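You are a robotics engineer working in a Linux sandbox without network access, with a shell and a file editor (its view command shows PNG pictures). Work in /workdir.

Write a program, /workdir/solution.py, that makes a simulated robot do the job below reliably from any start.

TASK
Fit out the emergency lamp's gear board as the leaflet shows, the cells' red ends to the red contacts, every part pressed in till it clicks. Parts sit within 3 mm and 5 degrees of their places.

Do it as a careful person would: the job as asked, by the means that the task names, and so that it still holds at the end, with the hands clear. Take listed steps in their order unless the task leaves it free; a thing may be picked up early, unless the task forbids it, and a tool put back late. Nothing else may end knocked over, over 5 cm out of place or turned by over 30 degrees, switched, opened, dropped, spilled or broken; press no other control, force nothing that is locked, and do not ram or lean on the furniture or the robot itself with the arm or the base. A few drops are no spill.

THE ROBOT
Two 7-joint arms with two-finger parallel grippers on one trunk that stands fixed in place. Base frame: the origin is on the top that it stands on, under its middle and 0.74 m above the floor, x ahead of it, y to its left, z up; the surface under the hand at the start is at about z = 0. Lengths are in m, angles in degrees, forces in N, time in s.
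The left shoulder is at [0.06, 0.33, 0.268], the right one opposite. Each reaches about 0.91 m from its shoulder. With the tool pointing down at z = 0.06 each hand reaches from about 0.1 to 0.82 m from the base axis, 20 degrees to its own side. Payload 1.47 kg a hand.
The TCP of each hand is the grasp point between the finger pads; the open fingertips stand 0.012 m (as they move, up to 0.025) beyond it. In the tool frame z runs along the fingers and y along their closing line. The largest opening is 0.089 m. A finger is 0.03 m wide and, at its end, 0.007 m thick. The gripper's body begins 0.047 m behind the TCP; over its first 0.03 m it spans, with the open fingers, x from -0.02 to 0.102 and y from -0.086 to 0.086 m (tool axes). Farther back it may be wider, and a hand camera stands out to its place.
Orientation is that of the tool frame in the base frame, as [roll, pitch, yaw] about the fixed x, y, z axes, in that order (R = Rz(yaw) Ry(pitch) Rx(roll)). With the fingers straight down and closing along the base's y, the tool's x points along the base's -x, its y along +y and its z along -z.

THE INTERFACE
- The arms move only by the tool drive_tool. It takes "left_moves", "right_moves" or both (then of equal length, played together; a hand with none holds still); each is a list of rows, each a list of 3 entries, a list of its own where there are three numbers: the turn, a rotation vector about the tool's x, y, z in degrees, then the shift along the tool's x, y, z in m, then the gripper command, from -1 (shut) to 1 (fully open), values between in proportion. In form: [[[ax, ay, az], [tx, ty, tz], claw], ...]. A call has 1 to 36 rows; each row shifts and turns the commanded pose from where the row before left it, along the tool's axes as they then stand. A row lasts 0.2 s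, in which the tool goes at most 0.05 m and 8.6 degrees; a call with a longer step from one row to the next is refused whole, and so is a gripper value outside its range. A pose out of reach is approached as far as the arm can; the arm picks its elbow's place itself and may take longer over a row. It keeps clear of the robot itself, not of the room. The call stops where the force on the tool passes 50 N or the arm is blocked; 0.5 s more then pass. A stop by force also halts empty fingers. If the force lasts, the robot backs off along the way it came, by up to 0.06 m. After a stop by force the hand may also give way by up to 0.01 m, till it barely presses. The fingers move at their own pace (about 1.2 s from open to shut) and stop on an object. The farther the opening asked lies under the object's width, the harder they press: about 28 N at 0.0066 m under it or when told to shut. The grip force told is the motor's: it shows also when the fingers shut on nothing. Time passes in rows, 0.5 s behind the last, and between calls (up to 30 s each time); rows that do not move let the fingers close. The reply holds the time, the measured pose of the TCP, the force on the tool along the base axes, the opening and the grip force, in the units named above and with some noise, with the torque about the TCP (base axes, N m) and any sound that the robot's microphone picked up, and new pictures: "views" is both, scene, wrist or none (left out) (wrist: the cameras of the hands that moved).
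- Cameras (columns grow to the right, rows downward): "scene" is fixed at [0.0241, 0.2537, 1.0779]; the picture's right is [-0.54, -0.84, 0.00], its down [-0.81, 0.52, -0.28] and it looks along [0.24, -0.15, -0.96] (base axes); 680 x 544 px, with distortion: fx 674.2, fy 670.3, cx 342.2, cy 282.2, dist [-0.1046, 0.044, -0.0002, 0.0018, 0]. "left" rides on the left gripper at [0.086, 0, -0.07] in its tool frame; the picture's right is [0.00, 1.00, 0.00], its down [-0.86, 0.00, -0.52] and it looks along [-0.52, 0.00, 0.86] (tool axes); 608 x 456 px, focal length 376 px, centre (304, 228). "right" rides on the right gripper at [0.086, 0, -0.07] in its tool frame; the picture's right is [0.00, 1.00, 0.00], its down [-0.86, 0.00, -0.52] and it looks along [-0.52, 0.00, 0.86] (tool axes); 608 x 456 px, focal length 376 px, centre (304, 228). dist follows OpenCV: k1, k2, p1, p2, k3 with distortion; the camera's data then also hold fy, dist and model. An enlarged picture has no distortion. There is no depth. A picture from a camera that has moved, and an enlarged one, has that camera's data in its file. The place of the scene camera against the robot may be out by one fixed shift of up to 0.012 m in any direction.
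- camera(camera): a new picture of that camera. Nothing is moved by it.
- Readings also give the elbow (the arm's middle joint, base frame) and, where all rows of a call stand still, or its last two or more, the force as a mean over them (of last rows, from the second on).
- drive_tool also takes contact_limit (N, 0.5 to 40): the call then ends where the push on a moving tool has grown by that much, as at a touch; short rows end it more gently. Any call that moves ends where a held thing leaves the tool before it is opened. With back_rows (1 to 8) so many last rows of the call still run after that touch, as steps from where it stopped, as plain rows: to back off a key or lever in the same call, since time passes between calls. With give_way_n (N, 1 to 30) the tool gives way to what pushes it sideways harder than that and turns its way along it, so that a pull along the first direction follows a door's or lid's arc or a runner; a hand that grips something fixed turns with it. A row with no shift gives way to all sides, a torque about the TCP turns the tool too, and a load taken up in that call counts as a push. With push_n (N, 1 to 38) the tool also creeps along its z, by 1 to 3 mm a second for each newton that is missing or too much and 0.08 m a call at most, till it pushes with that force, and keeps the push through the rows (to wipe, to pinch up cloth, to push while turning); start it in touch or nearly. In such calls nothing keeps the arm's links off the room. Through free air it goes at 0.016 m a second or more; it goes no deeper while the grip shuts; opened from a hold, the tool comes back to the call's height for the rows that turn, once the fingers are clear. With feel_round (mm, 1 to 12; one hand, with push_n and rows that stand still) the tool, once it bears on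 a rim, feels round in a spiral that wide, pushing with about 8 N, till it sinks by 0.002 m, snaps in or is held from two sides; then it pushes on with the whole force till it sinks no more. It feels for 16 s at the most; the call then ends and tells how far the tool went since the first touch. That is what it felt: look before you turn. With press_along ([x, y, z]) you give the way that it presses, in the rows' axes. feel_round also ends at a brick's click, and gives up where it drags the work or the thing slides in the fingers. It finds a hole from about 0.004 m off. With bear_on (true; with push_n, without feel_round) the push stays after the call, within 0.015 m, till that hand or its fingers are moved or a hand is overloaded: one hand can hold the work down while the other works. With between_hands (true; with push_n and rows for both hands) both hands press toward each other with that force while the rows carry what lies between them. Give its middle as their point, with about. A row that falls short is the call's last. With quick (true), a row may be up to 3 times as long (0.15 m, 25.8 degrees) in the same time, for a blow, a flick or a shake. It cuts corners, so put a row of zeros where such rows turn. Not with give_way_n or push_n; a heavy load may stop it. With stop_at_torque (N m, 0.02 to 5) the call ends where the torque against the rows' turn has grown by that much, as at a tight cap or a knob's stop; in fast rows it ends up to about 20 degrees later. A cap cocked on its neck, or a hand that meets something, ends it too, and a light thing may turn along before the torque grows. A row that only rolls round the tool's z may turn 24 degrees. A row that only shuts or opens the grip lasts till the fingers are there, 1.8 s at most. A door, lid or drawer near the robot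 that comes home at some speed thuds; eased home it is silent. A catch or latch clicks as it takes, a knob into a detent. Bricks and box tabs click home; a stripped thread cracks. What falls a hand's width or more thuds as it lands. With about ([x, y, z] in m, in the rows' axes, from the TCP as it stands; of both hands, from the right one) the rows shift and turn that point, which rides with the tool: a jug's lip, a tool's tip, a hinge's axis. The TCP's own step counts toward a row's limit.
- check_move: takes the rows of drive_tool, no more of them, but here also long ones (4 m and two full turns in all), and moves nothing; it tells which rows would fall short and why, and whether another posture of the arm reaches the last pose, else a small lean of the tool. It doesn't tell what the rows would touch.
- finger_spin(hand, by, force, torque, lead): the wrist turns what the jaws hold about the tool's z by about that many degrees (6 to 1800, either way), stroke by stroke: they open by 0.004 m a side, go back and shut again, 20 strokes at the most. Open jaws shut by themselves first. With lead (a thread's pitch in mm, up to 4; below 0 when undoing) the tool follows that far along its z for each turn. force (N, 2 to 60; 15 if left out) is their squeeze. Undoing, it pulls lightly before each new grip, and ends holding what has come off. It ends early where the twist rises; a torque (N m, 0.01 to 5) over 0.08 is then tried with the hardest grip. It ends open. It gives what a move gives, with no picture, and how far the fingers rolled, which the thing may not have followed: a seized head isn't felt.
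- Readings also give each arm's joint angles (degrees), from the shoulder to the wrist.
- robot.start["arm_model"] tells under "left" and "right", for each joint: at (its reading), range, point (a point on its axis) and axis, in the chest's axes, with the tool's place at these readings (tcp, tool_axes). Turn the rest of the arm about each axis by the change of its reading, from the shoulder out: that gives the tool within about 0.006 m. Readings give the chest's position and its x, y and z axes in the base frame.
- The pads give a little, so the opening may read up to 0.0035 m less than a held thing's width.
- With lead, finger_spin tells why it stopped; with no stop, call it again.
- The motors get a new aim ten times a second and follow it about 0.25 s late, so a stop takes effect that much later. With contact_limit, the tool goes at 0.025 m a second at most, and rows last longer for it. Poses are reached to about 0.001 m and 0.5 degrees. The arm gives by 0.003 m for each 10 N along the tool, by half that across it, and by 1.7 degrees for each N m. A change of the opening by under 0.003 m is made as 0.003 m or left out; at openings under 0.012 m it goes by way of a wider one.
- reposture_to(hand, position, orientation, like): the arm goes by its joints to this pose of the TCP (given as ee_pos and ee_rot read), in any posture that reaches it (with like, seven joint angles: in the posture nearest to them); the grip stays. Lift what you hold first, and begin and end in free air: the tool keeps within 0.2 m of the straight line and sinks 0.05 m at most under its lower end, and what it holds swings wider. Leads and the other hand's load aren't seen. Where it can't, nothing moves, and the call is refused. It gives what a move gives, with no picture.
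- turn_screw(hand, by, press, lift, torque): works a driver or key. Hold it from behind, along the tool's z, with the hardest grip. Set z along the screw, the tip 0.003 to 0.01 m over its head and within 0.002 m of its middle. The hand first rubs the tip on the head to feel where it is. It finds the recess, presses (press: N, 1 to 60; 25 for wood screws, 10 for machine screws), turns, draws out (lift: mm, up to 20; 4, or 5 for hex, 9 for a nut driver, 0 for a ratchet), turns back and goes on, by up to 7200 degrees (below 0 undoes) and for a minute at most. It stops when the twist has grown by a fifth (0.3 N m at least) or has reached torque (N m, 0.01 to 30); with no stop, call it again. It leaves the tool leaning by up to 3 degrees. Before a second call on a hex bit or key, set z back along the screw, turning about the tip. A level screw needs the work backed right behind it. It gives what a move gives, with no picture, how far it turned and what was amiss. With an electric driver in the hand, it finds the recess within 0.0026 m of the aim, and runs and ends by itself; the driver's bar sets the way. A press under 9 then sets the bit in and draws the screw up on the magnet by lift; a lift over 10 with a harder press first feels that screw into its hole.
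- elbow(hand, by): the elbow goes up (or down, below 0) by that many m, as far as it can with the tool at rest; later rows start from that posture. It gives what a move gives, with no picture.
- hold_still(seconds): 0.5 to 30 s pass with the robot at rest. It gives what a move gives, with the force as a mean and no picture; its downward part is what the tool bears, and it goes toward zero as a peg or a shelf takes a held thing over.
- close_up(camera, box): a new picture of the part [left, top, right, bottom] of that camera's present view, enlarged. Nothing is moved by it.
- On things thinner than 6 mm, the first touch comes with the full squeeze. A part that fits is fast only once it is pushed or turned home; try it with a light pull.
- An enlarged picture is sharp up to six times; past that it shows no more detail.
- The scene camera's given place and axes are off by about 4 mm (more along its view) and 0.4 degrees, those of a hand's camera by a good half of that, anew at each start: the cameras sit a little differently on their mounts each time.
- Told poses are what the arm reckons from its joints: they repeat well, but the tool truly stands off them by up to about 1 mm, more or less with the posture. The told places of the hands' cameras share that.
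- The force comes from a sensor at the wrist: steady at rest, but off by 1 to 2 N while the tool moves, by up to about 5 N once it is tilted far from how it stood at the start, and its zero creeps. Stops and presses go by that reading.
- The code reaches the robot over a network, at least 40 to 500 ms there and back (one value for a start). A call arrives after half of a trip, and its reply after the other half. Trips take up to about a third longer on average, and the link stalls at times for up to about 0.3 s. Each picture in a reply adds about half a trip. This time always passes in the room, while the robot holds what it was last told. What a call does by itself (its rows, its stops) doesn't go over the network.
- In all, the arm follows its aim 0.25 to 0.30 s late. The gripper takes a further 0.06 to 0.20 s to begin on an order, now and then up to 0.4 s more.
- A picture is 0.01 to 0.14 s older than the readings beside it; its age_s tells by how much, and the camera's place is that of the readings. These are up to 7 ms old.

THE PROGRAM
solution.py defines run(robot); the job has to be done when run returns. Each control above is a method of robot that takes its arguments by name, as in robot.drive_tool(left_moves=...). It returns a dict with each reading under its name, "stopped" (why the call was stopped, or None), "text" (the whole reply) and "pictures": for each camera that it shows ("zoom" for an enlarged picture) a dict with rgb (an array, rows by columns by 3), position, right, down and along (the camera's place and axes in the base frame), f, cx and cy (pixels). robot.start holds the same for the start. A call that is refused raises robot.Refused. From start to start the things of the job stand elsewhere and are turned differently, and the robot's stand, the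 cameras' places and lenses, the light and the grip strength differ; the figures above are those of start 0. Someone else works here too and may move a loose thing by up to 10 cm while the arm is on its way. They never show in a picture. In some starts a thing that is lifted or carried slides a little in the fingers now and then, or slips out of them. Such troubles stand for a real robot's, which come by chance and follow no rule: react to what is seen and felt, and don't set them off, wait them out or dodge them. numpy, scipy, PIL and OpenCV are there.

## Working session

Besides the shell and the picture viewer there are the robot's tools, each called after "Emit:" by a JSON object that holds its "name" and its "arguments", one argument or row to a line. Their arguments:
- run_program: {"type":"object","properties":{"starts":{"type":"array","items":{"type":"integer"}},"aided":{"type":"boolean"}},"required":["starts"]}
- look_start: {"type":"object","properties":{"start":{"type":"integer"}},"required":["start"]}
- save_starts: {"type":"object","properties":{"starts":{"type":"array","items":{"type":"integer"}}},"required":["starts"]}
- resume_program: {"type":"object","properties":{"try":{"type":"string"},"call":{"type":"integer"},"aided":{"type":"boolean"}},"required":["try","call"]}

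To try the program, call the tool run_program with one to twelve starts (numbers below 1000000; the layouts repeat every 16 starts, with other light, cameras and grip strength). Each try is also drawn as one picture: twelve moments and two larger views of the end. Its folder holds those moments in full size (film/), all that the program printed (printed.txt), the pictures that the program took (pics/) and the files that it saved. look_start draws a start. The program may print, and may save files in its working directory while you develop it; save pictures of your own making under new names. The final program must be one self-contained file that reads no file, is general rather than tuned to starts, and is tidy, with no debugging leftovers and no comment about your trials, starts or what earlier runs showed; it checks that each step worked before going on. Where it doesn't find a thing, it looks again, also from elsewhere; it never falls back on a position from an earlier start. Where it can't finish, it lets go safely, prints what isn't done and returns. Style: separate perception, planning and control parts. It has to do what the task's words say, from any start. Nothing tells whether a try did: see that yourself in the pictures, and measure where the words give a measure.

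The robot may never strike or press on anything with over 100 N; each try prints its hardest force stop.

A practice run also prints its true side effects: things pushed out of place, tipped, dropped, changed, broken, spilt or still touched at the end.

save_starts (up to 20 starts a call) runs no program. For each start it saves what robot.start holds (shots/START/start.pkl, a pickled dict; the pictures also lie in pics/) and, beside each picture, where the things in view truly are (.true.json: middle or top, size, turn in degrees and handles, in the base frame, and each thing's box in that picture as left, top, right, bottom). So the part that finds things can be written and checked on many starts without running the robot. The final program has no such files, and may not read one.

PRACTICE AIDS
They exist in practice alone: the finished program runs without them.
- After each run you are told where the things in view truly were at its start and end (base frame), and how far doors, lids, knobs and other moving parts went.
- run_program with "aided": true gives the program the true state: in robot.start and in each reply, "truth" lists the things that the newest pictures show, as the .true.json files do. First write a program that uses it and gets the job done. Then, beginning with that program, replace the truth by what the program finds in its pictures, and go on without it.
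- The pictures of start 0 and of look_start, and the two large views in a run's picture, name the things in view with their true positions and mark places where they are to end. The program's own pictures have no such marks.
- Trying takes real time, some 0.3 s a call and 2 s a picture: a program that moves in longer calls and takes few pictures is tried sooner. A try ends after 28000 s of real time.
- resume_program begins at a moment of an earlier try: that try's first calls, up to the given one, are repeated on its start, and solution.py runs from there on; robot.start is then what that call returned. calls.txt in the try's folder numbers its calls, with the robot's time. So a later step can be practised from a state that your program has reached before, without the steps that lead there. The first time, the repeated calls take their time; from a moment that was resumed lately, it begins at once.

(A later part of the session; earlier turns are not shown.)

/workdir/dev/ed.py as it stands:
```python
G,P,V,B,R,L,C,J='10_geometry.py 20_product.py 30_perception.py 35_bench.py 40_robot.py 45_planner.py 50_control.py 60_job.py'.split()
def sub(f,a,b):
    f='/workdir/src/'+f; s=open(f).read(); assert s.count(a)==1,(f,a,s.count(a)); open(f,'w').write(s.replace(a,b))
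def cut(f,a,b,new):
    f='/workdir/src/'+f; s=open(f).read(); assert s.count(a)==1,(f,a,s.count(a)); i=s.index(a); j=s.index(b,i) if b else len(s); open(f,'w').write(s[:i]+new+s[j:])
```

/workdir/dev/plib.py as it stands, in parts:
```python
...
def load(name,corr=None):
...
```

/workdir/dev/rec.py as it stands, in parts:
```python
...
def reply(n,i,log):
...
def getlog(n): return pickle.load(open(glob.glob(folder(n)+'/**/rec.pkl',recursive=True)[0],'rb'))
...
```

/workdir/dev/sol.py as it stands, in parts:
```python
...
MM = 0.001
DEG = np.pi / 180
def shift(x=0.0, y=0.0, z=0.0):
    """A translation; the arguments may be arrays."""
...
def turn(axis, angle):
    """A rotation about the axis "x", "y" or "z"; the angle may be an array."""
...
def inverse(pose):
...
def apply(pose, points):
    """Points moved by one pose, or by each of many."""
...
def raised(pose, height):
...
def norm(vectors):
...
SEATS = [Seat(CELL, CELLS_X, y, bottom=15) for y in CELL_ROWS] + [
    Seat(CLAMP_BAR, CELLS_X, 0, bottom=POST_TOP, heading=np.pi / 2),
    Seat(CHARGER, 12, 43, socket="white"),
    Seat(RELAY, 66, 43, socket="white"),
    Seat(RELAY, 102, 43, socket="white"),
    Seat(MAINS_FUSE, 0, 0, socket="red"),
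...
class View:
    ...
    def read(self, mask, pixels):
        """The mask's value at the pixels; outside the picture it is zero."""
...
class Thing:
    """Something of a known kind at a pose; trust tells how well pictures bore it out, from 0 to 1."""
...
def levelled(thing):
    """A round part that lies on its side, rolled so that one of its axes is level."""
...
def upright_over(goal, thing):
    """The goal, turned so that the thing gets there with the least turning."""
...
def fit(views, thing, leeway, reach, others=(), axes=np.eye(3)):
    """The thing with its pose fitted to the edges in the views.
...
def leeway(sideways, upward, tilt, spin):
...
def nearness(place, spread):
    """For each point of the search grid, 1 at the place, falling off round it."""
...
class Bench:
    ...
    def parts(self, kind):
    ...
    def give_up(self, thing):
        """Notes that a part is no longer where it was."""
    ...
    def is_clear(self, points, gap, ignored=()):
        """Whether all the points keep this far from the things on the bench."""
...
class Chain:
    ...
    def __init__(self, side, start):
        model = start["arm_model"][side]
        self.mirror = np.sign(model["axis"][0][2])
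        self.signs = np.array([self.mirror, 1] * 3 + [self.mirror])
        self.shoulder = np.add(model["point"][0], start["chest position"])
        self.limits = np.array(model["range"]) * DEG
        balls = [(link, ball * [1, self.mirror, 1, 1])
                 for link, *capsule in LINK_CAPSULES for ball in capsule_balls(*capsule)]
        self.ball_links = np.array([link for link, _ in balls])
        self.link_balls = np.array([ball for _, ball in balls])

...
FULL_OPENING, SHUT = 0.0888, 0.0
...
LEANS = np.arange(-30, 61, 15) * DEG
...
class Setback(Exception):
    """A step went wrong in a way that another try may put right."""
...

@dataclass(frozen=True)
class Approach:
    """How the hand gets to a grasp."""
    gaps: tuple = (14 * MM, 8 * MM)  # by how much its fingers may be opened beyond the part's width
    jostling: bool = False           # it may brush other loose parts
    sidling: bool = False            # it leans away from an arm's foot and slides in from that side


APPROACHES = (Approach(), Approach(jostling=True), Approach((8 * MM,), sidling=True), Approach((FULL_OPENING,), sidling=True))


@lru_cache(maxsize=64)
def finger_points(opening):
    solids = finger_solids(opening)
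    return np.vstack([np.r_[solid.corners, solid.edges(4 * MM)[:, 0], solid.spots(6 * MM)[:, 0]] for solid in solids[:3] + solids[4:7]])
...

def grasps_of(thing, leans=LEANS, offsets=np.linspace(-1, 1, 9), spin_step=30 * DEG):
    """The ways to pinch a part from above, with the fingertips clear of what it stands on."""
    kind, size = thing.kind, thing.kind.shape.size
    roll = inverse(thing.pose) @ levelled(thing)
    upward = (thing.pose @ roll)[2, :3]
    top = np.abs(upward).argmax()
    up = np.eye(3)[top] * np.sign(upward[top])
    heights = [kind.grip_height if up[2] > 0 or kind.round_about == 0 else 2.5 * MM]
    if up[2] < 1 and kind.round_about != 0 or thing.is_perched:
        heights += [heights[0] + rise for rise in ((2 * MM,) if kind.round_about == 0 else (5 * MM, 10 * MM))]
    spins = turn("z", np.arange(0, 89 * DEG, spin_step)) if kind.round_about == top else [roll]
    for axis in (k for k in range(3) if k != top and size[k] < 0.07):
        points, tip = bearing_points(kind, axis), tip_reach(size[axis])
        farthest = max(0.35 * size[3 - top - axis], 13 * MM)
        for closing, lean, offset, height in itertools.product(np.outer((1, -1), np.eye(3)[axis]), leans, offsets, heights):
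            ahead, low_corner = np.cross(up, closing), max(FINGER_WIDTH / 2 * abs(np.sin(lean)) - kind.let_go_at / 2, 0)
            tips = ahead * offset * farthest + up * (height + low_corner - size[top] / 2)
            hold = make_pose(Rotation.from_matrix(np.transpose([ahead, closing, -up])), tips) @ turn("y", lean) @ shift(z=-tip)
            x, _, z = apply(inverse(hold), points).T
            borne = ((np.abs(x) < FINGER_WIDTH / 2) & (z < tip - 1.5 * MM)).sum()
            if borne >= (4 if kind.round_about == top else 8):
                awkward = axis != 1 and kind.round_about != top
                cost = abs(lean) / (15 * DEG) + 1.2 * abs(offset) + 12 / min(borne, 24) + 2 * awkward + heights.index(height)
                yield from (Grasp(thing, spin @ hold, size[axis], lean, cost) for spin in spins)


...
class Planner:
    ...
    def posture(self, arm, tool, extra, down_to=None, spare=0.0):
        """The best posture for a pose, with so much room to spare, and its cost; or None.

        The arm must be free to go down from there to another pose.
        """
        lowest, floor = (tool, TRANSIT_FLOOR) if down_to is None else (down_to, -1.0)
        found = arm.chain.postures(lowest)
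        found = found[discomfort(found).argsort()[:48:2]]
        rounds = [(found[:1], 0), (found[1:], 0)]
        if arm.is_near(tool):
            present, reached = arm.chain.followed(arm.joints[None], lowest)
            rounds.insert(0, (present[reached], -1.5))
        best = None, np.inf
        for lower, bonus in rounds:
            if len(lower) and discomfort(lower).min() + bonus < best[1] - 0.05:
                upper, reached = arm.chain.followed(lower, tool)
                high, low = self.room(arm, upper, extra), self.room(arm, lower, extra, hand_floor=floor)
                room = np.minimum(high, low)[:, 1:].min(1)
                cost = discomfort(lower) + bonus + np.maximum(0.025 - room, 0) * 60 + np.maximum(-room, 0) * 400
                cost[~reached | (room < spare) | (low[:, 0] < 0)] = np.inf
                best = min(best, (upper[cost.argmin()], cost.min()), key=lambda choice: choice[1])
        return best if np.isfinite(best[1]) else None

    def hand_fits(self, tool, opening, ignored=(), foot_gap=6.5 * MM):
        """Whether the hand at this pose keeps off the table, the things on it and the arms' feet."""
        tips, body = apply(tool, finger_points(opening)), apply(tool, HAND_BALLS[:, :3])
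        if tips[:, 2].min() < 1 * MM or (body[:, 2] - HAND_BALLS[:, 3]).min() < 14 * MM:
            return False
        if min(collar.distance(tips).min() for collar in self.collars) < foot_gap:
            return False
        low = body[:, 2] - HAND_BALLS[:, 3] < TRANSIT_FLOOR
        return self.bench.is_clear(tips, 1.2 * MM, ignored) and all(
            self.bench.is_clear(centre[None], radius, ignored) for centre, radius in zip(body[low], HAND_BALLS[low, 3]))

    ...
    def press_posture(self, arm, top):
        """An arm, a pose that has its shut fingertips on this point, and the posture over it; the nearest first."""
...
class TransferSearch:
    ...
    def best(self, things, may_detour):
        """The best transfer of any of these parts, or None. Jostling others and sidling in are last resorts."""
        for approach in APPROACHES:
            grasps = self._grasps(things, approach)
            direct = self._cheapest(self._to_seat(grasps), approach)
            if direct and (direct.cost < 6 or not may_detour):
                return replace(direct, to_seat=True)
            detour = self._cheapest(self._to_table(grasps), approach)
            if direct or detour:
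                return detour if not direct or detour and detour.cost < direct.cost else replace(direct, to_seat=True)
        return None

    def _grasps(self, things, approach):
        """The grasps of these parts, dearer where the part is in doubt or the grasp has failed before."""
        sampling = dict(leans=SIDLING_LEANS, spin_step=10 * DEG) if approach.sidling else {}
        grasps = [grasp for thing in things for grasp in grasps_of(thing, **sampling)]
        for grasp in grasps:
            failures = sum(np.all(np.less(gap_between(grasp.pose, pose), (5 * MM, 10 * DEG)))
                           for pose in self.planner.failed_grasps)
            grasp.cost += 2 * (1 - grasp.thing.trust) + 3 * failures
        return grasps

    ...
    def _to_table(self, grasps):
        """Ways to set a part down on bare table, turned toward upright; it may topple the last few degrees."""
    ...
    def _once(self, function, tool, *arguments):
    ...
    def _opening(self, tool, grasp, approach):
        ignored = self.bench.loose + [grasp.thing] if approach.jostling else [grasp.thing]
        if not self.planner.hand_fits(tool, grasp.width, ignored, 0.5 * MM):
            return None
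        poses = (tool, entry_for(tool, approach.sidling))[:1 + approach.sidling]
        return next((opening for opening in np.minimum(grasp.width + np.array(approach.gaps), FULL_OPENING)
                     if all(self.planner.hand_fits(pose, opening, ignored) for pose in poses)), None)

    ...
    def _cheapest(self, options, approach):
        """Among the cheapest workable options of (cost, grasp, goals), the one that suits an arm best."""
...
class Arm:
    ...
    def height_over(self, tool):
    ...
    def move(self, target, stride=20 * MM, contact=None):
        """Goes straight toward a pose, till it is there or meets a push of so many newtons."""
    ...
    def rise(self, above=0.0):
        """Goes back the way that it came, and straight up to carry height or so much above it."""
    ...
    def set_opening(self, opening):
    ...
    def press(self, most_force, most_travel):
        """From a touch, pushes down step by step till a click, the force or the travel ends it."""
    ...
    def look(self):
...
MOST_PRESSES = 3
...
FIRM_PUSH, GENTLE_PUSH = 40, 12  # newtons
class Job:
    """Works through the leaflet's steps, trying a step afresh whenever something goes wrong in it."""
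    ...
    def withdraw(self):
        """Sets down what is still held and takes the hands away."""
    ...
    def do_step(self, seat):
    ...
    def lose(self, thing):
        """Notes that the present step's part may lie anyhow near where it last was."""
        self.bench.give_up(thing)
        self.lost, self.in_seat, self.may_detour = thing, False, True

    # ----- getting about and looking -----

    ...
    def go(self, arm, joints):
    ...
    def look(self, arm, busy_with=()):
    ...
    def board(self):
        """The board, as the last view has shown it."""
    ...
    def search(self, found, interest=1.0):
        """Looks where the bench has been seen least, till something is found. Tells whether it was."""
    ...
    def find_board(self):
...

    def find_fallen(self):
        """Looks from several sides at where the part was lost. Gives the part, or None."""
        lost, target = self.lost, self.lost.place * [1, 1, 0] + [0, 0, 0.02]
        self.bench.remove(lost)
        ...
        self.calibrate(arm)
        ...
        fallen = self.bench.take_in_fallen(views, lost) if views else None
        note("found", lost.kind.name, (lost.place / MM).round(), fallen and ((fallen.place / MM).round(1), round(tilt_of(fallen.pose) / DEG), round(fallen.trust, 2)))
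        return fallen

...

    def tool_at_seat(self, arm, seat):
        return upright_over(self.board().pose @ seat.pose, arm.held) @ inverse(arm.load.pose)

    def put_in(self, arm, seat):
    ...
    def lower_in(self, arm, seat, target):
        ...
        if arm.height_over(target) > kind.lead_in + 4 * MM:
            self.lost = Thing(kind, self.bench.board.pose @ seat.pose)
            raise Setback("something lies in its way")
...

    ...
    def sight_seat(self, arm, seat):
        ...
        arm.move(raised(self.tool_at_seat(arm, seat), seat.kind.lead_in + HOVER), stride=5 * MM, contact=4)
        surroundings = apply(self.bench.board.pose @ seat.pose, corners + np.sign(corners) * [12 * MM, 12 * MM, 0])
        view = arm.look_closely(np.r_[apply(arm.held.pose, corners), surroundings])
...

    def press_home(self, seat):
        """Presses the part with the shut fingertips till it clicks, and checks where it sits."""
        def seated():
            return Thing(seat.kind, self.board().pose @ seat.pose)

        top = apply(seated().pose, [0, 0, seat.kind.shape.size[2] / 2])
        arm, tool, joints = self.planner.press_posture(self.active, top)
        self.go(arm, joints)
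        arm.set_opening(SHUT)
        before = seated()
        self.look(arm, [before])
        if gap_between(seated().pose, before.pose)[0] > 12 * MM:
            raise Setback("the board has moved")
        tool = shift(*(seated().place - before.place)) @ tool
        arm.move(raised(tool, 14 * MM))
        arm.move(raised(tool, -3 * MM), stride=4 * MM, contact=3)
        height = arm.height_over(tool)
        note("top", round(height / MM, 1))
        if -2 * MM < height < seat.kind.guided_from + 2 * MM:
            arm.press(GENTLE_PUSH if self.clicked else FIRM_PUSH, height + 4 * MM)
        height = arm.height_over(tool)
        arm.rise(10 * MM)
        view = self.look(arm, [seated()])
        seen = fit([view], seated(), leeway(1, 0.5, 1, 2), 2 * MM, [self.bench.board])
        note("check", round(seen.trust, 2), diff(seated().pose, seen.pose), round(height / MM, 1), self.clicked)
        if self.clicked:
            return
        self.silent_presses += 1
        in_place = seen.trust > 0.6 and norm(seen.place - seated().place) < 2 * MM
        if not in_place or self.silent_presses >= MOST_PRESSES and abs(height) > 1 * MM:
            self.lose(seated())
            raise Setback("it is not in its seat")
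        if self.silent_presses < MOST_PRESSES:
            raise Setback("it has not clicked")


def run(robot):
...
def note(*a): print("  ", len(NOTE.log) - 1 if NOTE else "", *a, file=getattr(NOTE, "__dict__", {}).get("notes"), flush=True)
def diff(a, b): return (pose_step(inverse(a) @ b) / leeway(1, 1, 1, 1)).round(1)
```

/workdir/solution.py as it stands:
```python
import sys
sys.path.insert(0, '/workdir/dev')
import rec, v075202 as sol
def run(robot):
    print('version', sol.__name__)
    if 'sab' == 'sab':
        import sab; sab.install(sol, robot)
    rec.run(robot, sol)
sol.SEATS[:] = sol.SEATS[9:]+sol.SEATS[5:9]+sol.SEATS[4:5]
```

```bash
cd /workdir/dev && cat > _e.py <<'EOF'
from ed import *
sub(L,'np.maximum(-room, 0) * 400','np.maximum(0.005 - room, 0) * 400')
cut(L,'''@dataclass(frozen=True)
class Approach:''','''

@lru_cache(maxsize=64)''','''@dataclass(frozen=True)
class Approach:
    """How the hand gets to a grasp."""
    gaps: tuple = (14 * MM, 8 * MM)  # by how much its fingers may be opened beyond the part's width
    jostling: bool = False           # it may brush other loose parts
    sidling: bool = False            # it leans away from an arm's foot and slides in from that side
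    tight: bool = False              # it takes a wedged part by whatever corner stands out


APPROACHES = (Approach(), Approach(jostling=True), Approach((8 * MM,), sidling=True),
              Approach((FULL_OPENING,), sidling=True), Approach((8 * MM, 4 * MM), jostling=True, tight=True))
''')
cut(L,'def grasps_of(','''    spins = turn("z"''','''def grip_heights(thing, up, tight):
    """Heights of the fingertips over the part's lowest side, the best first."""
    kind = thing.kind
    lowest = kind.grip_height if up[2] > 0 or kind.round_about == 0 else 2.5 * MM
    if kind.round_about == 0:
        return [lowest, lowest + 2 * MM][:1 + thing.is_perched]
    if tight:
        return list(np.arange(lowest, abs(kind.shape.size @ up) - 3.5 * MM, 2 * MM))
    return [lowest, lowest + 5 * MM, lowest + 10 * MM] if up[2] < 1 or thing.is_perched else [lowest]


def grasps_of(thing, leans=LEANS, offsets=np.linspace(-1, 1, 9), spin_step=30 * DEG, tight=False):
    """The ways to pinch a part from above, with the fingertips clear of what it stands on."""
    kind, size = thing.kind, thing.kind.shape.size
    roll = inverse(thing.pose) @ levelled(thing)
    upward = (thing.pose @ roll)[2, :3]
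    top = np.abs(upward).argmax()
    up = np.eye(3)[top] * np.sign(upward[top])
    heights = grip_heights(thing, up, tight)
''')
sub(L,'''            if borne >= (4 if kind.round_about == top else 8):''','''            if borne >= (4 if tight or kind.round_about == top else 8):''')
sub(L,'''foot_gap=6.5 * MM):''','''foot_gap=6.5 * MM, gap=1.2 * MM):''')
sub(L,'''self.bench.is_clear(tips, 1.2 * MM, ignored)''','''self.bench.is_clear(tips, gap, ignored)''')
sub(L,'''Jostling others and sidling in are last resorts."""''','''The later approaches are last resorts."""''')
sub(L,'''            detour = self._cheapest(self._to_table(grasps), approach)
''','''            grasps = [grasp for grasp in grasps if self._once(self._opening, grasp.pose, grasp, approach)]
            detour = self._cheapest(self._to_table(grasps), approach) if grasps else None
''')
sub(L,'''        grasps = [grasp for thing in things for grasp in grasps_of(thing, **sampling)]
''','''        if approach.tight:
            sampling = dict(offsets=np.linspace(-1.8, 1.8, 19), spin_step=15 * DEG, tight=True)
        grasps = [grasp for thing in things for grasp in grasps_of(thing, **sampling)]
''')
sub(L,'''        if not self.planner.hand_fits(tool, grasp.width, ignored, 0.5 * MM):
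''','''        gap = (0.3 if approach.tight else 1.2) * MM
        if not self.planner.hand_fits(tool, grasp.width, ignored, 0.5 * MM, gap):
''')
sub(L,'''self.planner.hand_fits(pose, opening, ignored) for''','''self.planner.hand_fits(pose, opening, ignored, gap=gap) for''')
sub(J,'''        note("found", lost''','''        if fallen and norm((fallen.place - target)[:2]) > 60 * MM and not again:
            self.lost = fallen
            return self.find_fallen(again=True)
        note("found", lost''')
sub(J,'''    def find_fallen(self):
        """Looks from several sides at where the part was lost. Gives the part, or None."""''','''    def find_fallen(self, again=False):
        """Looks from several sides at where the part was lost, and again if it lies far from there. Gives it, or None."""''')
sub(J,'''                self.bench.give_up(thing)
                if expected.trust < 0.6:
                    self.bench.mirages.append(expected)
''','''                missed_before = seat.kind in self.bench.astray
                self.bench.give_up(thing)
                if expected.trust < 0.6:
                    self.bench.mirages.append(expected)
                if missed_before and not self.bench.parts(seat.kind):
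                    self.lost = thing
                    raise Setback("it is not where it seemed to be")
''')
EOF
python _e.py; cd ..; ./build.sh; cd dev; python t31.py 26.10_0111 33.33_0411 33.40_0471 33.40_0576 33.46_0502 33.76_0665 -v
```

```text
26.10_0111 cell           [221.8 -78.1  19.7] yaw 20.2 tilt 48.1 trust 0.98 board [-74. -12.  20.] 7s NONE
33.33_0411 wide terminal  [182.6  85.   21.3] yaw -87.4 tilt 178.2 trust 0.98 board [-16. -24.  22.] 12s left seat False open 8 lean 45 cost 23.4
33.40_0471 relay          [272.4 -43.2  21.3] yaw -151.6 tilt 90.4 trust 0.95 board [82. 19. 21.] 22s left seat False open 8 lean 60 cost 19.8
33.40_0576 relay          [272.8 -43.2  20.4] yaw 172.8 tilt 89.0 trust 0.91 board [82. 19. 21.] 22s right seat False open 8 lean -30 cost 29.8
33.46_0502 battery fuse   [350.8 -39.5  22.8] yaw -141.3 tilt 179.7 trust 0.99 board [ 75. -20.  23.] 12s left seat False open 8 lean 52 cost 23.9
33.76_0665 medium termina [215.9 -66.1  26.2] yaw -167.9 tilt 160.8 trust 0.94 board [ -3. -15.  26.] 4s left seat False open 14 lean -15 cost 21.3
1 of 6
```

```bash
cd /workdir/dev && cat rec.py; ls -d ../runs/* | tail -12; grep -n -E "no grasp|found" ../runs/033_start33/notes.txt | tail -4; grep -n -E "no grasp|found|SAB" ../runs/033_start40/notes.txt | tail -8; sed -n 398,402p ../runs/033_start33/calls.txt | cut -c1-150
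```

```text
import pickle,copy,time,glob,cv2,numpy as np
def strip(r):
    r=dict(r); r['pictures']={k:{a:b for a,b in p.items() if a!='rgb'} for k,p in (r.get('pictures') or {}).items()}; return r
class Rec:
    def __init__(s,robot): s.r=robot; s.start=robot.start; s.Refused=robot.Refused; s.log=[('start',{},strip(robot.start))]
    def __getattr__(s,name):
        f=getattr(s.r,name)
        def call(**k):
            t0=time.time()
            if len(s.log)>s.cap: raise End('cap')
            try: r=f(**k)
            except s.Refused as e: s.log.append((name,k,str(e))); raise
            s.log.append((name,k,dict(strip(r),wall=time.time()-t0))); return r
        return call
def run(robot,sol,cap=1100):
    R=Rec(robot); R.cap=cap; R.notes=open('notes.txt','w'); sol.NOTE=R; t0=time.time(); c0=time.process_time()
    import builtins; said=[]
    def say(*a,**k):
        if 'file' in k: return builtins.print(*a,**k)
        builtins.print(*a,file=R.notes,flush=True); said.append(' '.join(map(str,a)))
    sol.print=say
    old=sol.FallenSearch
    class Saving(old):
        def __init__(s,views,lost,others,*a):
            out=[]
            for v in views:
                d=dict(v.__dict__); d['image']=d['image'].astype(np.float16); del d['masks']; out.append(d)
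            n=len(R.log)-1; T={}
            for e in R.log[-8:]:
                if isinstance(e[2],dict) and e[2].get('truth'): T=e[2]['truth']
            board=[t for t in others if t.kind.is_board]
            steps=sum('is home' in x for x in said)
            pickle.dump(dict(views=out,kind=lost.kind.name,steps=steps,lost=lost.pose,others=[(t.kind.name,t.pose,t.trust) for t in others],truth=T),open(f'fall_{n:04d}.pkl','wb'))
            old.__init__(s,views,lost,others,*a)
    sol.FallenSearch=Saving
    try: sol.run(R)
    except End: say('CAPPED')
    finally:
        pickle.dump(R.log,open('rec.pkl','wb')); print('calls',len(R.log),'real',round(time.time()-t0),'cpu',round(time.process_time()-c0),'home',sum('is home' in x for x in said))
        print(' | '.join(x.replace('Setback with the ','') for x in said if 'is home' not in x)[:700])
def folder(n):
    n=str(n).split('.'); return glob.glob(f'/workdir/runs/{int(n[0]):03d}_start'+(n[1] if len(n)>1 else '*'))[0]
def picfile(n,i,log,k):
    if i==0: return f'{folder(n)}/pics/000_{k}.png'
    files=sorted(glob.glob(folder(n)+'/pics/*.png'),key=lambda f:int(f.split('/')[-1].split('_')[0]))[3:]
    return files[sum(len(e[2]['pictures']) for e in log[1:i] if isinstance(e[2],dict))]
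def reply(n,i,log):
    r=copy.deepcopy(log[i][2])
    for k,p in r['pictures'].items(): p['rgb']=cv2.imread(picfile(n,i,log,k))[:,:,::-1].copy()
    return r
def getlog(n): return pickle.load(open(glob.glob(folder(n)+'/**/rec.pkl',recursive=True)[0],'rb'))
class End(BaseException): pass
class Replay:
    class Refused(Exception): pass
    def __init__(s,n,stop=10**9): s.n=n; s.all=getlog(n); s.log=s.all[:1]; s.start=reply(n,0,s.all); s.stop=stop
    def __getattr__(s,name):
        def call(**k):
            i=len(s.log)
            if i>=min(s.stop,len(s.all)) or s.all[i][0]!=name: raise End((i,name))
            s.log.append(s.all[i])
            if isinstance(s.all[i][2],str): raise s.Refused(s.all[i][2])
            return reply(s.n,i,s.all)
        return call
../runs/032_start52
../runs/032_start60
../runs/033_start33
../runs/033_start39
../runs/033_start40
../runs/033_start41
../runs/033_start43
../runs/033_start46
../runs/033_start50
../runs/033_start59
../runs/033_start68
../runs/033_start76
193:Setback with the wide terminal block: no grasp reaches it.
196:Setback with the wide terminal block: no grasp reaches it.
199:Setback with the wide terminal block: no grasp reaches it.
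202:Setback with the wide terminal block: no grasp reaches it.
215:Setback with the relay: no grasp reaches it.
239:Setback with the relay: no grasp reaches it.
250:Setback with the relay: no grasp reaches it.
262:Setback with the relay: no grasp reaches it.
265:Setback with the relay: no grasp reaches it.
300:Setback with the relay: no grasp reaches it.
328:   981 found relay [ 366. -259.   18.] None
335:Setback with the relay: no grasp reaches it.
398 772.3 s reposture_to
399 774.7 s reposture_to
400 775.9 s drive_tool
401 777.3 s drive_tool
402 778.6 s drive_tool
```

```bash
cd /workdir/dev && cat > resume.py <<'EOF'
"""dev only: go on from a moment of an earlier try, with a part lost near a given place"""
import rec, numpy as np
def install(sol, src, steps, place, count=1):
    def run(robot):
        log=rec.getlog(src); first=rec.reply(src,0,log)
        robot.start={**first, **{k:v for k,v in robot.start.items() if k not in ('pictures','arm_model')}}
        job=sol.Job(robot); b=job.bench; b.steps_done=steps
        for a in job.arms: a.opening=None; a.set_opening(sol.FULL_OPENING); a.rise()
        job.search(lambda: b.leaflet_seen, sol.nearness([0.45,0,0],[0.1,0.35,1])); job.find_board()
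        bring=job.bring; todo=[1]
        def first_bring(seat):
            if todo: todo.pop(); job.lose(sol.Thing(seat.kind, sol.shift(*np.array(place)/1000)))
            bring(seat)
        job.bring=first_bring
        for seat in sol.SEATS[steps:steps+count]:
            ok=job.do_step(seat); sol.print(seat.kind.name,'is home' if ok else 'FAILED')
        job.withdraw()
    sol.run=run
EOF
cd ..; ./build.sh dev; cat >> solution.py <<'EOF'
sol.SEATS[:] = sol.SEATS[9:]+sol.SEATS[5:9]+sol.SEATS[4:5]
import resume; resume.install(sol, '33.33', 2, (183,85,22))
EOF
grep -n -E "SAB|found" runs/033_start40/notes.txt | tail -8 | cut -c1-150;  grep -n -E "SAB|found" runs/033_start33/notes.txt | tail -3 | cut -c1-150
```

```text
100:   320 found narrow terminal block [239. -38.  15.] (array([235. , -36.5,  20.1]), 90, np.float64(0.97))
106:   348 found narrow terminal block [150.  51.  21.] (array([143.6,  60.9,   8.9]), 91, np.float64(0.9))
126:   420 SAB dropped relay [300. -35.  73.]
130:   430 found relay [300. -35.  73.] (array([300. , -34.5,  27.6]), 1, np.float64(1.0))
139:   462 SAB dropped relay [300. -39.  72.]
143:   471 found relay [300. -39.  72.] (array([272.4, -43.2,  21.3]), 90, np.float64(0.95))
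182:   576 found relay [ 308. -178.   20.] (array([272.8, -43.3,  20.4]), 89, np.float64(0.92))
328:   981 found relay [ 366. -259.   18.] None
116:   374 found medium terminal block [206.  -3.  15.] (array([202.6, 101.7,  23.2]), 1, np.float64(0.97))
124:   402 SAB dropped wide terminal block [174. 137.  69.]
128:   411 found wide terminal block [174. 137.  69.] (array([182.6,  85. ,  21.3]), 178, np.float64(0.98))
```

Emit:
{"name": "resume_program", "arguments": {
  "try": "033_start33",
  "call": 411,
  "aided": true
}}

```text
start 33: the program ran to its end; ended at 1054 s after 122 calls; force stops 0; side effects: none; picture: runs/034_start33/film.png
truly, at the start (base frame, m): gear board middle [0.16, 0.103, 0.022], turned 86.0 degrees; charger module middle [0.368, -0.274, 0.019], turned -93.0 degrees; plug-in relay middle [0.374, -0.159, 0.019], turned -93.0 degrees; plug-in relay middle [0.296, -0.295, 0.019], turned -95.0 degrees; mains fuse middle [0.306, -0.161, 0.016], turned -91.0 degrees; battery fuse middle [0.234, -0.229, 0.016], turned -97.0 degrees; narrow terminal block middle [0.228, -0.293, 0.015], turned -89.0 degrees; medium terminal block middle [0.3, -0.229, 0.015], turned -98.0 degrees; wide terminal block middle [0.236, -0.157, 0.015], turned -88.0 degrees; battery cell middle [0.417, 0.407, 0.009], turned -126.0 degrees; battery cell middle [0.383, 0.263, 0.009], turned -4.0 degrees; battery cell middle [0.38, 0.048, 0.009], turned 84.0 degrees; cell clamp bar middle [0.335, 0.442, 0.005], turned -151.0 degrees; test button cap middle [0.202, 0.416, 0.007], turned -56.0 degrees; leaflet middle [0.549, 0.085, 0.133], turned -90.0 degrees; cell rack middle [0.26, 0.315, 0.005], turned -90.0 degrees
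truly, at the end (base frame, m): gear board middle [0.16, 0.103, 0.022], turned 86.0 degrees; charger module middle [0.368, -0.274, 0.019], turned -93.0 degrees; plug-in relay middle [0.374, -0.159, 0.019], turned -93.0 degrees; plug-in relay middle [0.296, -0.295, 0.019], turned -95.0 degrees; mains fuse middle [0.306, -0.161, 0.016], turned -91.0 degrees; battery fuse middle [0.234, -0.229, 0.016], turned -97.0 degrees; narrow terminal block middle [0.228, -0.293, 0.015], turned -89.0 degrees; medium terminal block middle [0.203, 0.102, 0.022], turned -94.0 degrees; wide terminal block middle [0.206, 0.151, 0.022], turned 86.0 degrees; battery cell middle [0.417, 0.407, 0.009], turned -126.0 degrees; battery cell middle [0.383, 0.263, 0.009], turned -4.0 degrees; battery cell middle [0.38, 0.048, 0.009], turned 84.0 degrees; cell clamp bar middle [0.335, 0.442, 0.005], turned -151.0 degrees; test button cap middle [0.167, 0.2, 0.024], turned -154.0 degrees
version v092438
calls 123 real 561 cpu 45 home 1
```

```bash
cd /workdir; cat runs/034_start33/notes.txt | grep -E "pick|found|Setback|home" | cut -c1-160; sed -i "s/^import resume.*/import resume; resume.install(sol, '33.40', 5, (272,-43,21))/" solution.py
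```

```text
   31 found wide terminal block [183.  85.  22.] (array([182.4,  85. ,  22. ]), 179, np.float64(0.96))
   34 pick left [182.4  85.   22. ] 93 179 0.96 lean 60 cost 24.4 False
   58 found wide terminal block [300.  51.  16.] (array([299.4,  50.1,  15.9]), 90, np.float64(0.93))
   72 pick right [299.4  50.1  15.9] -120 90 0.46 lean -15 cost 6.0 False
   91 pick right [374.6 -47.5  11.1] 90 1 0.79 lean 0 cost -0.3 True
wide terminal block is home
```

Emit:
{"name": "resume_program", "arguments": {
  "try": "033_start40",
  "call": 471,
  "aided": true
}}

```text
start 40: the program ran to its end; ended at 1133 s after 89 calls; force stops 0; side effects: none; picture: runs/035_start40/film.png
truly, at the start (base frame, m): gear board middle [0.277, 0.041, 0.022], turned -106.0 degrees; charger module middle [0.367, -0.281, 0.019], turned -83.0 degrees; plug-in relay middle [0.353, -0.167, 0.019], turned -82.0 degrees; plug-in relay middle [0.301, -0.315, 0.019], turned -84.0 degrees; mains fuse middle [0.286, -0.181, 0.016], turned -80.0 degrees; battery fuse middle [0.228, -0.262, 0.016], turned -86.0 degrees; narrow terminal block middle [0.234, -0.325, 0.015], turned -79.0 degrees; medium terminal block middle [0.293, -0.249, 0.015], turned -87.0 degrees; wide terminal block middle [0.216, -0.19, 0.015], turned -78.0 degrees; battery cell middle [0.189, 0.295, 0.009], turned -132.0 degrees; battery cell middle [0.239, 0.508, 0.009], turned -26.0 degrees; battery cell middle [0.09, 0.112, 0.009], turned -99.0 degrees; cell clamp bar middle [0.474, 0.388, 0.005], turned -90.0 degrees; test button cap middle [0.422, 0.144, 0.007], turned 15.0 degrees; leaflet middle [0.556, 0.023, 0.133], turned -88.0 degrees; cell rack middle [0.327, 0.255, 0.005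], turned -91.0 degrees
truly, at the end (base frame, m): gear board middle [0.277, 0.041, 0.022], turned -106.0 degrees; charger module middle [0.367, -0.281, 0.019], turned -83.0 degrees; plug-in relay middle [0.3, -0.034, 0.026], turned -106.0 degrees; plug-in relay middle [0.29, -0.069, 0.026], turned -106.0 degrees; mains fuse middle [0.286, -0.181, 0.016], turned -80.0 degrees; battery fuse middle [0.225, -0.278, 0.016], turned -117.0 degrees; narrow terminal block middle [0.209, -0.04, 0.022], turned 74.0 degrees; medium terminal block middle [0.235, 0.051, 0.022], turned -107.0 degrees; wide terminal block middle [0.221, 0.004, 0.022], turned -106.0 degrees; battery cell middle [0.189, 0.295, 0.009], turned -132.0 degrees; battery cell middle [0.239, 0.508, 0.009], turned -26.0 degrees; battery cell middle [0.09, 0.112, 0.009], turned -99.0 degrees; cell clamp bar middle [0.474, 0.388, 0.005], turned -90.0 degrees; test button cap middle [0.25, -0.052, 0.024], turned -7.0 degrees
version v092438
calls 90 real 305 cpu 42 home 1
```

```bash
cd /workdir && cat src/10_geometry.py; sed -n 60,147p src/40_robot.py
```

```text
"""Fits out the emergency lamp's gear board with two arms and their hand cameras.

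The file has these parts: geometry helpers, the product as the leaflet shows it,
perception, planning, control, and the job that ties them together.
Lengths are in metres and angles in radians; a pose is a 4 x 4 matrix.
"""
import itertools
from dataclasses import dataclass, field, replace
from functools import lru_cache

import cv2
import numpy as np
from scipy import ndimage
from scipy.linalg import block_diag
from scipy.optimize import least_squares
from scipy.sparse.csgraph import dijkstra
from scipy.spatial import ConvexHull
from scipy.spatial.distance import cdist
from scipy.spatial.transform import Rotation

# =============================================================================
# Geometry
# =============================================================================

MM = 0.001
DEG = np.pi / 180


def shift(x=0.0, y=0.0, z=0.0):
    """A translation; the arguments may be arrays."""
    offset = np.stack(np.broadcast_arrays(x, y, z), -1)
    pose = np.tile(np.eye(4), offset.shape[:-1] + (1, 1))
    pose[..., :3, 3] = offset
    return pose


def turn(axis, angle):
    """A rotation about the axis "x", "y" or "z"; the angle may be an array."""
    i, j = {"x": (1, 2), "y": (2, 0), "z": (0, 1)}[axis]
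    pose = np.tile(np.eye(4), np.shape(angle) + (1, 1))
    pose[..., i, i] = pose[..., j, j] = np.cos(angle)
    pose[..., j, i] = np.sin(angle)
    pose[..., i, j] = -np.sin(angle)
    return pose


def make_pose(rotation, position):
    pose = shift(*position)
    pose[:3, :3] = rotation.as_matrix()
    return pose


def step_pose(step):
    """The pose for six numbers: a shift and a rotation vector."""
    return make_pose(Rotation.from_rotvec(step[3:]), step[:3])


def pose_step(pose):
    return np.r_[pose[:3, 3], Rotation.from_matrix(pose[:3, :3]).as_rotvec()]


def inverse(pose):
    return np.linalg.inv(pose)


def apply(pose, points):
    """Points moved by one pose, or by each of many."""
    points = np.asarray(points, float)
    if points.ndim == 1:
        return pose[..., :3, :3] @ points + pose[..., :3, 3]
    return points @ np.swapaxes(pose[..., :3, :3], -1, -2) + pose[..., None, :3, 3]


def place_of(pose):
    return pose[..., :3, 3]


def heading_of(pose):
    return np.arctan2(pose[1, 0], pose[0, 0])


def tilt_of(pose):
    return np.arccos(np.clip(pose[2, 2], -1, 1))


def squared(pose):
    """The pose, tipped by the least angle that makes one of its axes plumb."""
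    axis = np.abs(pose[2, :3]).argmax()
    tip, _ = Rotation.align_vectors([0, 0, 1], pose[:3, axis] * np.sign(pose[2, axis]))
    return make_pose(tip * Rotation.from_matrix(pose[:3, :3]), place_of(pose))


def gap_between(first, second):
    """Distance and angle between two poses."""
    step = pose_step(inverse(first) @ second)
    return norm(step[:3]), norm(step[3:])


def raised(pose, height):
    return shift(z=height) @ pose


def norm(vectors):
    return np.linalg.norm(vectors, axis=-1)


def unit(vectors):
    vectors = np.asarray(vectors, float)
    return vectors / (norm(vectors)[..., None] + 1e-12)


def wrap(angle):
    return (angle + np.pi) % (2 * np.pi) - np.pi


def circle(count):
    """So many angles, spread evenly round a full turn."""
    return np.arange(count) * 2 * np.pi / count


class Solid:
    """A convex piece in one colour; a print is a piece with next to no thickness."""

    def __init__(self, corners, colour=None):
        self.corners, self.colour = np.asarray(corners, float), colour
        self.hull = ConvexHull(self.corners)
        self.planes = np.unique(self.hull.equations.round(6), axis=0)
        self.thickness, self.breadth, _ = np.sort(np.ptp(self.corners, axis=0))
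        self.is_print = self.thickness < 0.2 * MM
        self.print_normal = np.eye(3)[np.ptp(self.corners, axis=0).argmin()] * self.is_print

    def moved(self, pose):
        return Solid(apply(pose, self.corners), self.colour)

    def distance(self, points):
        """Signed distance of points from the piece, taken a little short near its corners."""
        return (points @ self.planes[:, :3].T + self.planes[:, 3]).max(-1)

    def entry(self, eye, points, inset=0.0):
        """Where rays from the eye enter the piece, as a share of the way to each point; infinite if they miss."""
        slope = (points - eye) @ self.planes[:, :3].T + 1e-12
        crossing = -(self.planes[:, :3] @ eye + self.planes[:, 3] + inset) / slope
        enters, leaves = np.where(slope < 0, crossing, 0).max(-1), np.where(slope > 0, crossing, np.inf).min(-1)
        return np.where(enters < leaves, enters, np.inf)

    def edges(self, spacing):
        """Along all edges, rows of point, direction and the two faces' normals, each as long as its face is wide."""
        rows = []
        for face, neighbours in enumerate(self.hull.neighbors):
            for k, other in enumerate(neighbours):
                normals = self.hull.equations[[face, other], :3]
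                if face < other and normals[0] @ normals[1] < 0.9999:
                    start, end = self.corners[np.delete(self.hull.simplices[face], k)]
                    on_face = np.abs(normals @ (self.corners - start).T) < 1e-7
                    widths = (on_face * norm(np.cross(self.corners - start, unit(end - start)))).max(1)
                    count = int(round(norm(end - start) / spacing + 0.3))
                    rows += [[start + (end - start) * (i + 0.5) / count, unit(end - start), *normals * widths[:, None]]
                             for i in range(count)]
        return np.reshape(rows, (-1, 4, 3))

    def spots(self, spacing):
        """Rows of point and normal, spread evenly over the faces."""
        faces = self.corners[self.hull.simplices]
        area = np.cumsum(norm(np.cross(faces[:, 1] - faces[:, 0], faces[:, 2] - faces[:, 0])) / 2)
        chosen = np.searchsorted(area, np.arange(0.5, area[-1] / spacing ** 2) * spacing ** 2)
        shares = np.random.default_rng(0).dirichlet([1, 1, 1], len(chosen))
        return np.stack([np.einsum("nk,nki->ni", shares, faces[chosen]), self.hull.equations[chosen, :3]], 1)


def block(x, y, length, width, bottom, top, colour=None, bevel=0.0):
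    """A box, with its measures in millimetres."""
    half = np.array([length, width, top - bottom]) / 2 - bevel * (1 - np.eye(3))
    corners = (np.array(list(itertools.product((-1, 1), repeat=3)))[:, None] * half).reshape(-1, 3)
    return Solid(np.unique(corners + [x, y, (top + bottom) / 2], axis=0) * MM, colour)


def turned(x, y, profile, colour=None, facets=24):
    """An upright round piece with a profile of (height, diameter) pairs, in millimetres."""
    corners = [[x + d / 2 * np.cos(a), y + d / 2 * np.sin(a), z] for z, d in profile for a in circle(facets)]
    return Solid(np.array(corners) * MM, colour)


def capsule_balls(start, end, radius):
    """Rows of centre and radius that cover a capsule."""
    count = 1 + int(np.ceil(norm(np.subtract(end, start)) / radius))
    return np.c_[np.linspace(start, end, count), np.full(count, radius)]


                     for out, up, radius in ((0.003, 0.014, 0.016), (0.008, 0.038, 0.017), (0.020, 0.068, 0.023))])


def hand_pose(position, heading, lean=0.0):
    """A tool pointing down, its camera on the heading's side; a positive lean lifts the camera."""
    return shift(*position) @ turn("z", heading) @ POINTING_DOWN @ turn("y", lean)


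class Chain:
    """Kinematics and outline of one arm. The left arm mirrors the right one."""

    def __init__(self, side, start):
        model = start["arm_model"][side]
        self.mirror = np.sign(model["axis"][0][2])
        self.signs = np.array([self.mirror, 1] * 3 + [self.mirror])
        self.shoulder = np.add(model["point"][0], start["chest position"])
        self.limits = np.array(model["range"]) * DEG
        balls = [(link, ball * [1, self.mirror, 1, 1])
                 for link, *capsule in LINK_CAPSULES for ball in capsule_balls(*capsule)]
        self.ball_links = np.array([link for link, _ in balls])
        self.link_balls = np.array([ball for _, ball in balls])

    def frames(self, joints):
        """The frames of the foot, the six links and the tool, for one posture or many."""
        a = np.moveaxis(np.asarray(joints) * self.signs, -1, 0)
        steps = [turn("z", a[0]), turn("y", a[1]), turn("z", a[2]), shift(*UPPER_ARM) @ turn("y", a[3]),
                 shift(*FOREARM) @ turn("z", a[4]), turn("y", a[5]), shift(*WRIST) @ turn("z", a[6] + np.pi)]
        foot = np.broadcast_to(shift(*self.shoulder), steps[0].shape)
        return np.stack(list(itertools.accumulate(steps, np.matmul, initial=foot)), -3)

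    def tool(self, joints):
        return self.frames(joints)[..., 7, :, :]

    def downward(self, tool, depth):
        """The change of aim for a straight push; the arm yields toward its shoulder, so the aim leans that way too."""
        return depth * (0.4 * unit((self.shoulder - place_of(tool)) * [1, 1, 0]) - [0, 0, 1])

    def balls(self, joints, extra):
        """Centres, radii and link numbers of the outline, with extra balls given in the tool frame."""
        balls, links = np.vstack([self.link_balls, extra]), np.r_[self.ball_links, np.full(len(extra), 7)]
        frames = self.frames(joints)[..., links, :3, :]
        return np.einsum("...kij,kj->...ki", frames[..., :3], balls[:, :3]) + frames[..., 3], balls[:, 3], links

    def allows(self, joints):
        """Which postures keep off the joints' stops and have the elbow up."""
        margins = np.array([7, 7, 7, 1.7, 7, 7, 12]) * DEG
        within = ((joints > self.limits[:, 0] + margins) & (joints < self.limits[:, 1] - margins)).all(1)
        return within & (np.abs(joints[:, [0, 2, 4]]) < np.array([140, 110, 70]) * DEG).all(1) & (joints[:, 5] > -40 * DEG)

    def followed(self, joints, pose):
        """The postures that these become as the tool goes to a pose nearby, and which of them get there."""
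        for _ in range(4):
            frames = self.frames(joints)[:, 1:]
            axes = np.where(np.arange(7)[:, None] % 2, frames[..., :3, 1], frames[..., :3, 2]) * self.signs[:, None]
            rates = np.concatenate([np.cross(axes, place_of(frames[:, 6:]) - place_of(frames)), axes], -1)
            misses = np.c_[place_of(pose) - place_of(frames[:, 6]),
                           Rotation.from_matrix(pose[:3, :3] @ np.swapaxes(frames[:, 6, :3, :3], 1, 2)).as_rotvec()]
            joints = joints + (rates @ np.linalg.solve(np.swapaxes(rates, 1, 2) @ rates + 1e-5 * np.eye(6), misses[..., None]))[..., 0]
        return joints, self.allows(joints) & (norm(misses) < 2 * MM)

    def postures(self, pose):
        """The elbow-up postures that reach a pose, sampled along the last joint."""
        a7 = np.arange(-174, 175, 2) * DEG
        wrist = pose @ turn("z", -np.pi - a7) @ shift(*-WRIST)
        span = place_of(wrist) - self.shoulder
        upper, fore = norm(UPPER_ARM), norm(FOREARM)
        bend = (norm(span) ** 2 - upper ** 2 - fore ** 2) / (2 * upper * fore)
        a4 = (np.arccos(np.clip(bend, -1, 1)) + np.arctan2(UPPER_ARM[0], UPPER_ARM[2])
              - np.arctan2(FOREARM[0], FOREARM[2]))
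        from_elbow = apply(turn("y", -a4), UPPER_ARM) + FOREARM
        from_wrist = np.einsum("nji,nj->ni", wrist[:, :3, :3], span)
        square = from_elbow[:, 0] ** 2 - from_wrist[:, 1] ** 2
        across = np.sign(from_elbow[:, 0]) * np.sqrt(np.maximum(square, 0))
        found = []
        for reach in (across, -across):
            a6 = wrap(np.arctan2(reach, from_elbow[:, 2]) - np.arctan2(from_wrist[:, 0], from_wrist[:, 2]))
            a5 = wrap(np.arctan2(0, from_elbow[:, 0]) - np.arctan2(from_wrist[:, 1], reach))
            rest = wrist @ turn("y", -a6) @ turn("z", -a5) @ turn("y", -a4)
            for way in (1, -1):
                a1 = np.arctan2(way * rest[:, 1, 2], way * rest[:, 0, 2])
                a2 = way * np.arccos(np.clip(rest[:, 2, 2], -1, 1))
                a3 = np.arctan2(way * rest[:, 2, 1], -way * rest[:, 2, 0])
                joints = np.stack([a1, a2, a3, a4, a5, a6, a7], 1) * self.signs
                found.append(joints[(np.abs(bend) < 0.98) & (square > 0)])
        joints = np.vstack(found)
        return joints[self.allows(joints)]
```

```bash
cd /workdir && python - <<'EOF'
import glob,re,numpy as np
rows=[]
for f in glob.glob('runs/03[23]_*/notes.txt')+glob.glob('runs/02[789]_*/notes.txt')+glob.glob('runs/03[01]_*/notes.txt'):
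    L=open(f).read().split('\n')
    for i,l in enumerate(L):
        m=re.search(r'check ([\d.]+) \[(.*)\] ([-\d.]+) (\w+)',l)
        if m: d=np.array(m.group(2).split(),float); rows.append((float(m.group(1)),np.linalg.norm(d[:3]),float(m.group(3)),m.group(4)=='True',f[5:16],L[i+1][:40]))
R=[r for r in rows if r[3]]
print(len(rows),len(R))
for k in range(3): print(np.percentile([r[k] for r in R],[0,1,5,50,95,99,100]).round(2))
for r in rows:
    if not r[3] or r[0]<0.5 or r[1]>2 or abs(r[2])>2.5: print(r)
EOF
```

```text
327 325
[0.   0.8  0.87 0.98 1.   1.   1.  ]
[0.   0.   0.1  0.2  0.42 0.6  1.03]
[-1.   -0.88 -0.6   0.1   0.98  1.7   1.8 ]
(0.34, np.float64(0.5), -2.8, False, '033_start76', 'Setback with the button cap: it is not i')
(0.0, np.float64(0.2), -0.5, True, '032_start17', '13. The narrow terminal block is home.')
(0.29, np.float64(1.913112646970899), -0.4, False, '027_start18', 'Setback with the narrow terminal block: ')
```

```bash
cd /workdir/dev && cat > _e.py <<'EOF'
from ed import *
cut(J,'''    def press_home(self, seat):''','''

def run(robot):''','''    def press_home(self, seat):
        """Presses the part with the shut fingertips till it clicks."""
        before = self.seated(seat)
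        arm, tool, joints = self.planner.press_posture(self.active, apply(before.pose, [0, 0, seat.kind.shape.size[2] / 2]))
        self.go(arm, joints)
        arm.set_opening(SHUT)
        self.look(arm, [before])
        drift = self.seated(seat).place - before.place
        if norm(drift) > 12 * MM:
            raise Setback("the board has moved")
        tool = shift(*drift) @ tool
        arm.move(raised(tool, 14 * MM))
        arm.move(raised(tool, -3 * MM), stride=4 * MM, contact=3)
        height = arm.height_over(tool)
        note("top", round(height / MM, 1))
        if -2 * MM < height < seat.kind.guided_from + 2 * MM:
            arm.press(GENTLE_PUSH if self.clicked else FIRM_PUSH, height + 4 * MM)
        self.check_home(arm, seat, arm.height_over(tool))

    def check_home(self, arm, seat, height):
        """Judges a press by the click, by the height at which the fingertips ended, and by a look at the part."""
        arm.rise(10 * MM)
        view = self.look(arm, [self.seated(seat)])
        seated = self.seated(seat)
        seen = fit([view], seated, leeway(1, 0.5, 1, 2), 2 * MM, [self.bench.board])
        note("check", round(seen.trust, 2), diff(seated.pose, seen.pose), round(height / MM, 1), self.clicked)
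        in_place = seen.trust > 0.6 and norm(seen.place - seated.place) < 2 * MM
        if self.clicked and (in_place or abs(height) < 2.5 * MM):
            return
        self.silent_presses += 1
        if not in_place or self.silent_presses >= MOST_PRESSES and abs(height) > 1 * MM:
            self.lose(seated)
            raise Setback("it is not in its seat")
        if self.silent_presses < MOST_PRESSES:
            raise Setback("it has not clicked")
''')
sub(J,'''    def tool_at_seat(self, arm, seat):
        return upright_over(self.board().pose @ seat.pose, arm.held) @ inverse(arm.load.pose)
''','''    def seated(self, seat):
        """The part as it is to sit."""
        return Thing(seat.kind, self.board().pose @ seat.pose)

    def tool_at_seat(self, arm, seat):
        return upright_over(self.seated(seat).pose, arm.held) @ inverse(arm.load.pose)
''')
sub(J,'''self.lost = Thing(kind, self.bench.board.pose @ seat.pose)''','''self.lost = self.seated(seat)''')
sub(J,'''surroundings = apply(self.bench.board.pose @ seat.pose, corners''','''surroundings = apply(self.seated(seat).pose, corners''')
EOF
python _e.py; cd ..; ./build.sh final; awk 'length>120' solution.py | wc -l; awk 'length>130 {print FILENAME": "FNR": "length}' solution.py; awk 'length>120 {print FNR": "$0}' solution.py | cut -c1-170; python -m pyflakes solution.py 2>&1 | head -3
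```

```text
31
solution.py: 958: 136
solution.py: 1337: 135
solution.py: 1427: 136
solution.py: 1619: 140
solution.py: 1650: 132
311: NARROW_BLOCK, MEDIUM_BLOCK, WIDE_BLOCK = terminal_block("narrow", 2), terminal_block("medium", 3), terminal_block("wide", 4)
483:         return norm(self.project(first.corners) - self.project(second.corners)).mean() * self.depth(first.place) / self.focal
672:         pose = make_pose(Rotation.from_rotvec(step[3:6]) * Rotation.from_matrix(pose[:3, :3]), place_of(pose) + step[:3])
815:         x, y, spin = random.normal(size=(3, 40)) * spread * [[4 * MM], [4 * MM], [min(3 * MM / kind.shape.radius, 0.15)]]
903:         """For each pixel: up to 1 where the colour shows and nothing known accounts for it, and -1 where it doesn't show."""
912:         unknown = ~ndimage.binary_dilation(np.isin(painted, ("white", "grey") if colour == "white" else colour), iterations=3)
958:         over_board = self.board.kind.shape.solids[0].distance(apply(inverse(self.board.pose), corners) * [1, 1, 0] + [0, 0, 5 * MM]) < 0
972:                     poses = shift(*each.view.on_level(np.tile(centre, (400, 1)), self.random.uniform(0.005, 0.055, 400)).T)
983:             steps = self.random.normal(size=(len(poses), 30, 6)) * self.random.uniform(0, spread * MM, (len(poses), 30, 1))
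986:             nudges[..., :3, :3] = Rotation.from_rotvec(steps[..., 3:].reshape(-1, 3) / levers).as_matrix().reshape(-1, 30, 3, 3)
1043:     """Sums up, over the views, how well each pose of the leaflet puts its pale face on the edge of the table's green."""
1109:         return norm(offset[:2]) < 2 * MM and offset[2] < seat.kind.guided_from and gap_between(home, thing.pose)[1] < 5 * DEG
1206:         return all(norm(points - thing.place).min() > gap + thing.kind.shape.radius or thing.distance(points).min() > gap
1327:         return within & (np.abs(joints[:, [0, 2, 4]]) < np.array([140, 110, 70]) * DEG).all(1) & (joints[:, 5] > -40 * DEG)
1337:             joints = joints + (rates @ np.linalg.solve(np.swapaxes(rates, 1, 2) @ rates + 1e-5 * np.eye(6), misses[..., None]))[..., 0]
1427:     return np.vstack([np.r_[solid.corners, solid.edges(4 * MM)[:, 0], solid.spots(6 * MM)[:, 0]] for solid in solids[:3] + solids[4:7]])
1463:         for closing, lean, offset, height in itertools.product(np.outer((1, -1), np.eye(3)[axis]), leans, offsets, heights):
1466:             hold = make_pose(Rotation.from_matrix(np.transpose([ahead, closing, -up])), tips) @ turn("y", lean) @ shift(z=-tip)
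1471:                 cost = abs(lean) / (15 * DEG) + 1.2 * abs(offset) + 12 / min(borne, 24) + 2 * awkward + heights.index(height)
1505:                          for x in np.arange(0.1, 0.55, 0.1) for y in np.arange(-0.5, 0.65, 0.1) for heading in circle(8)])
1619:         level, _ = Rotation.align_vectors([0, 0, 1], levelled(held)[:3, np.abs(upward).argmax()] * np.sign(upward[np.abs(upward).argmax()]))
1636:             tool = hand_pose(top, heading_of(arm.aim) + spin, lean) @ shift(np.sign(lean) * FINGER_WIDTH / 2, 0, -tip_reach(SHUT))
1650:         postures = sorted((posture[0] for posture in found if posture), key=lambda joints: joints[6] * -np.sign(arm.joints[6] or 1))
1757:         onward = [0 if kind.round_about == 2 else self._onward_cost(raised(place, kind.shape.size[2] / 2)) for place in places]
1759:         for grasp, swing in itertools.product(grasps, (0, np.pi / 2, -np.pi / 2, np.pi / 2 - topple, topple - np.pi / 2)):
1768:             part = turn("z", 0 if quarters_left else -heading_of(resting)) @ shift(-part[0, 3], -part[1, 3], -lowest) @ part
1914:             stopped = self._drive(poses[first:first + MOST_ROWS], **({"contact_limit": contact} if contact else {}))["stopped"]
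2167:         """Looks from several sides at where the part was lost, and again if it lies far from there. Gives it, or None."""
2250:         if seen.trust < 0.45 or (np.abs((seen.place - thing.place) @ arm.pose[:3, :3]) > np.array([6, 3, 4]) * MM).any():
2266:         if not any(part.stands_upright and norm(part.place - thing.place) < 30 * MM for part in self.bench.parts(thing.kind)):
2343:         arm, tool, joints = self.planner.press_posture(self.active, apply(before.pose, [0, 0, seat.kind.shape.size[2] / 2]))
python3.13: No module named pyflakes
```

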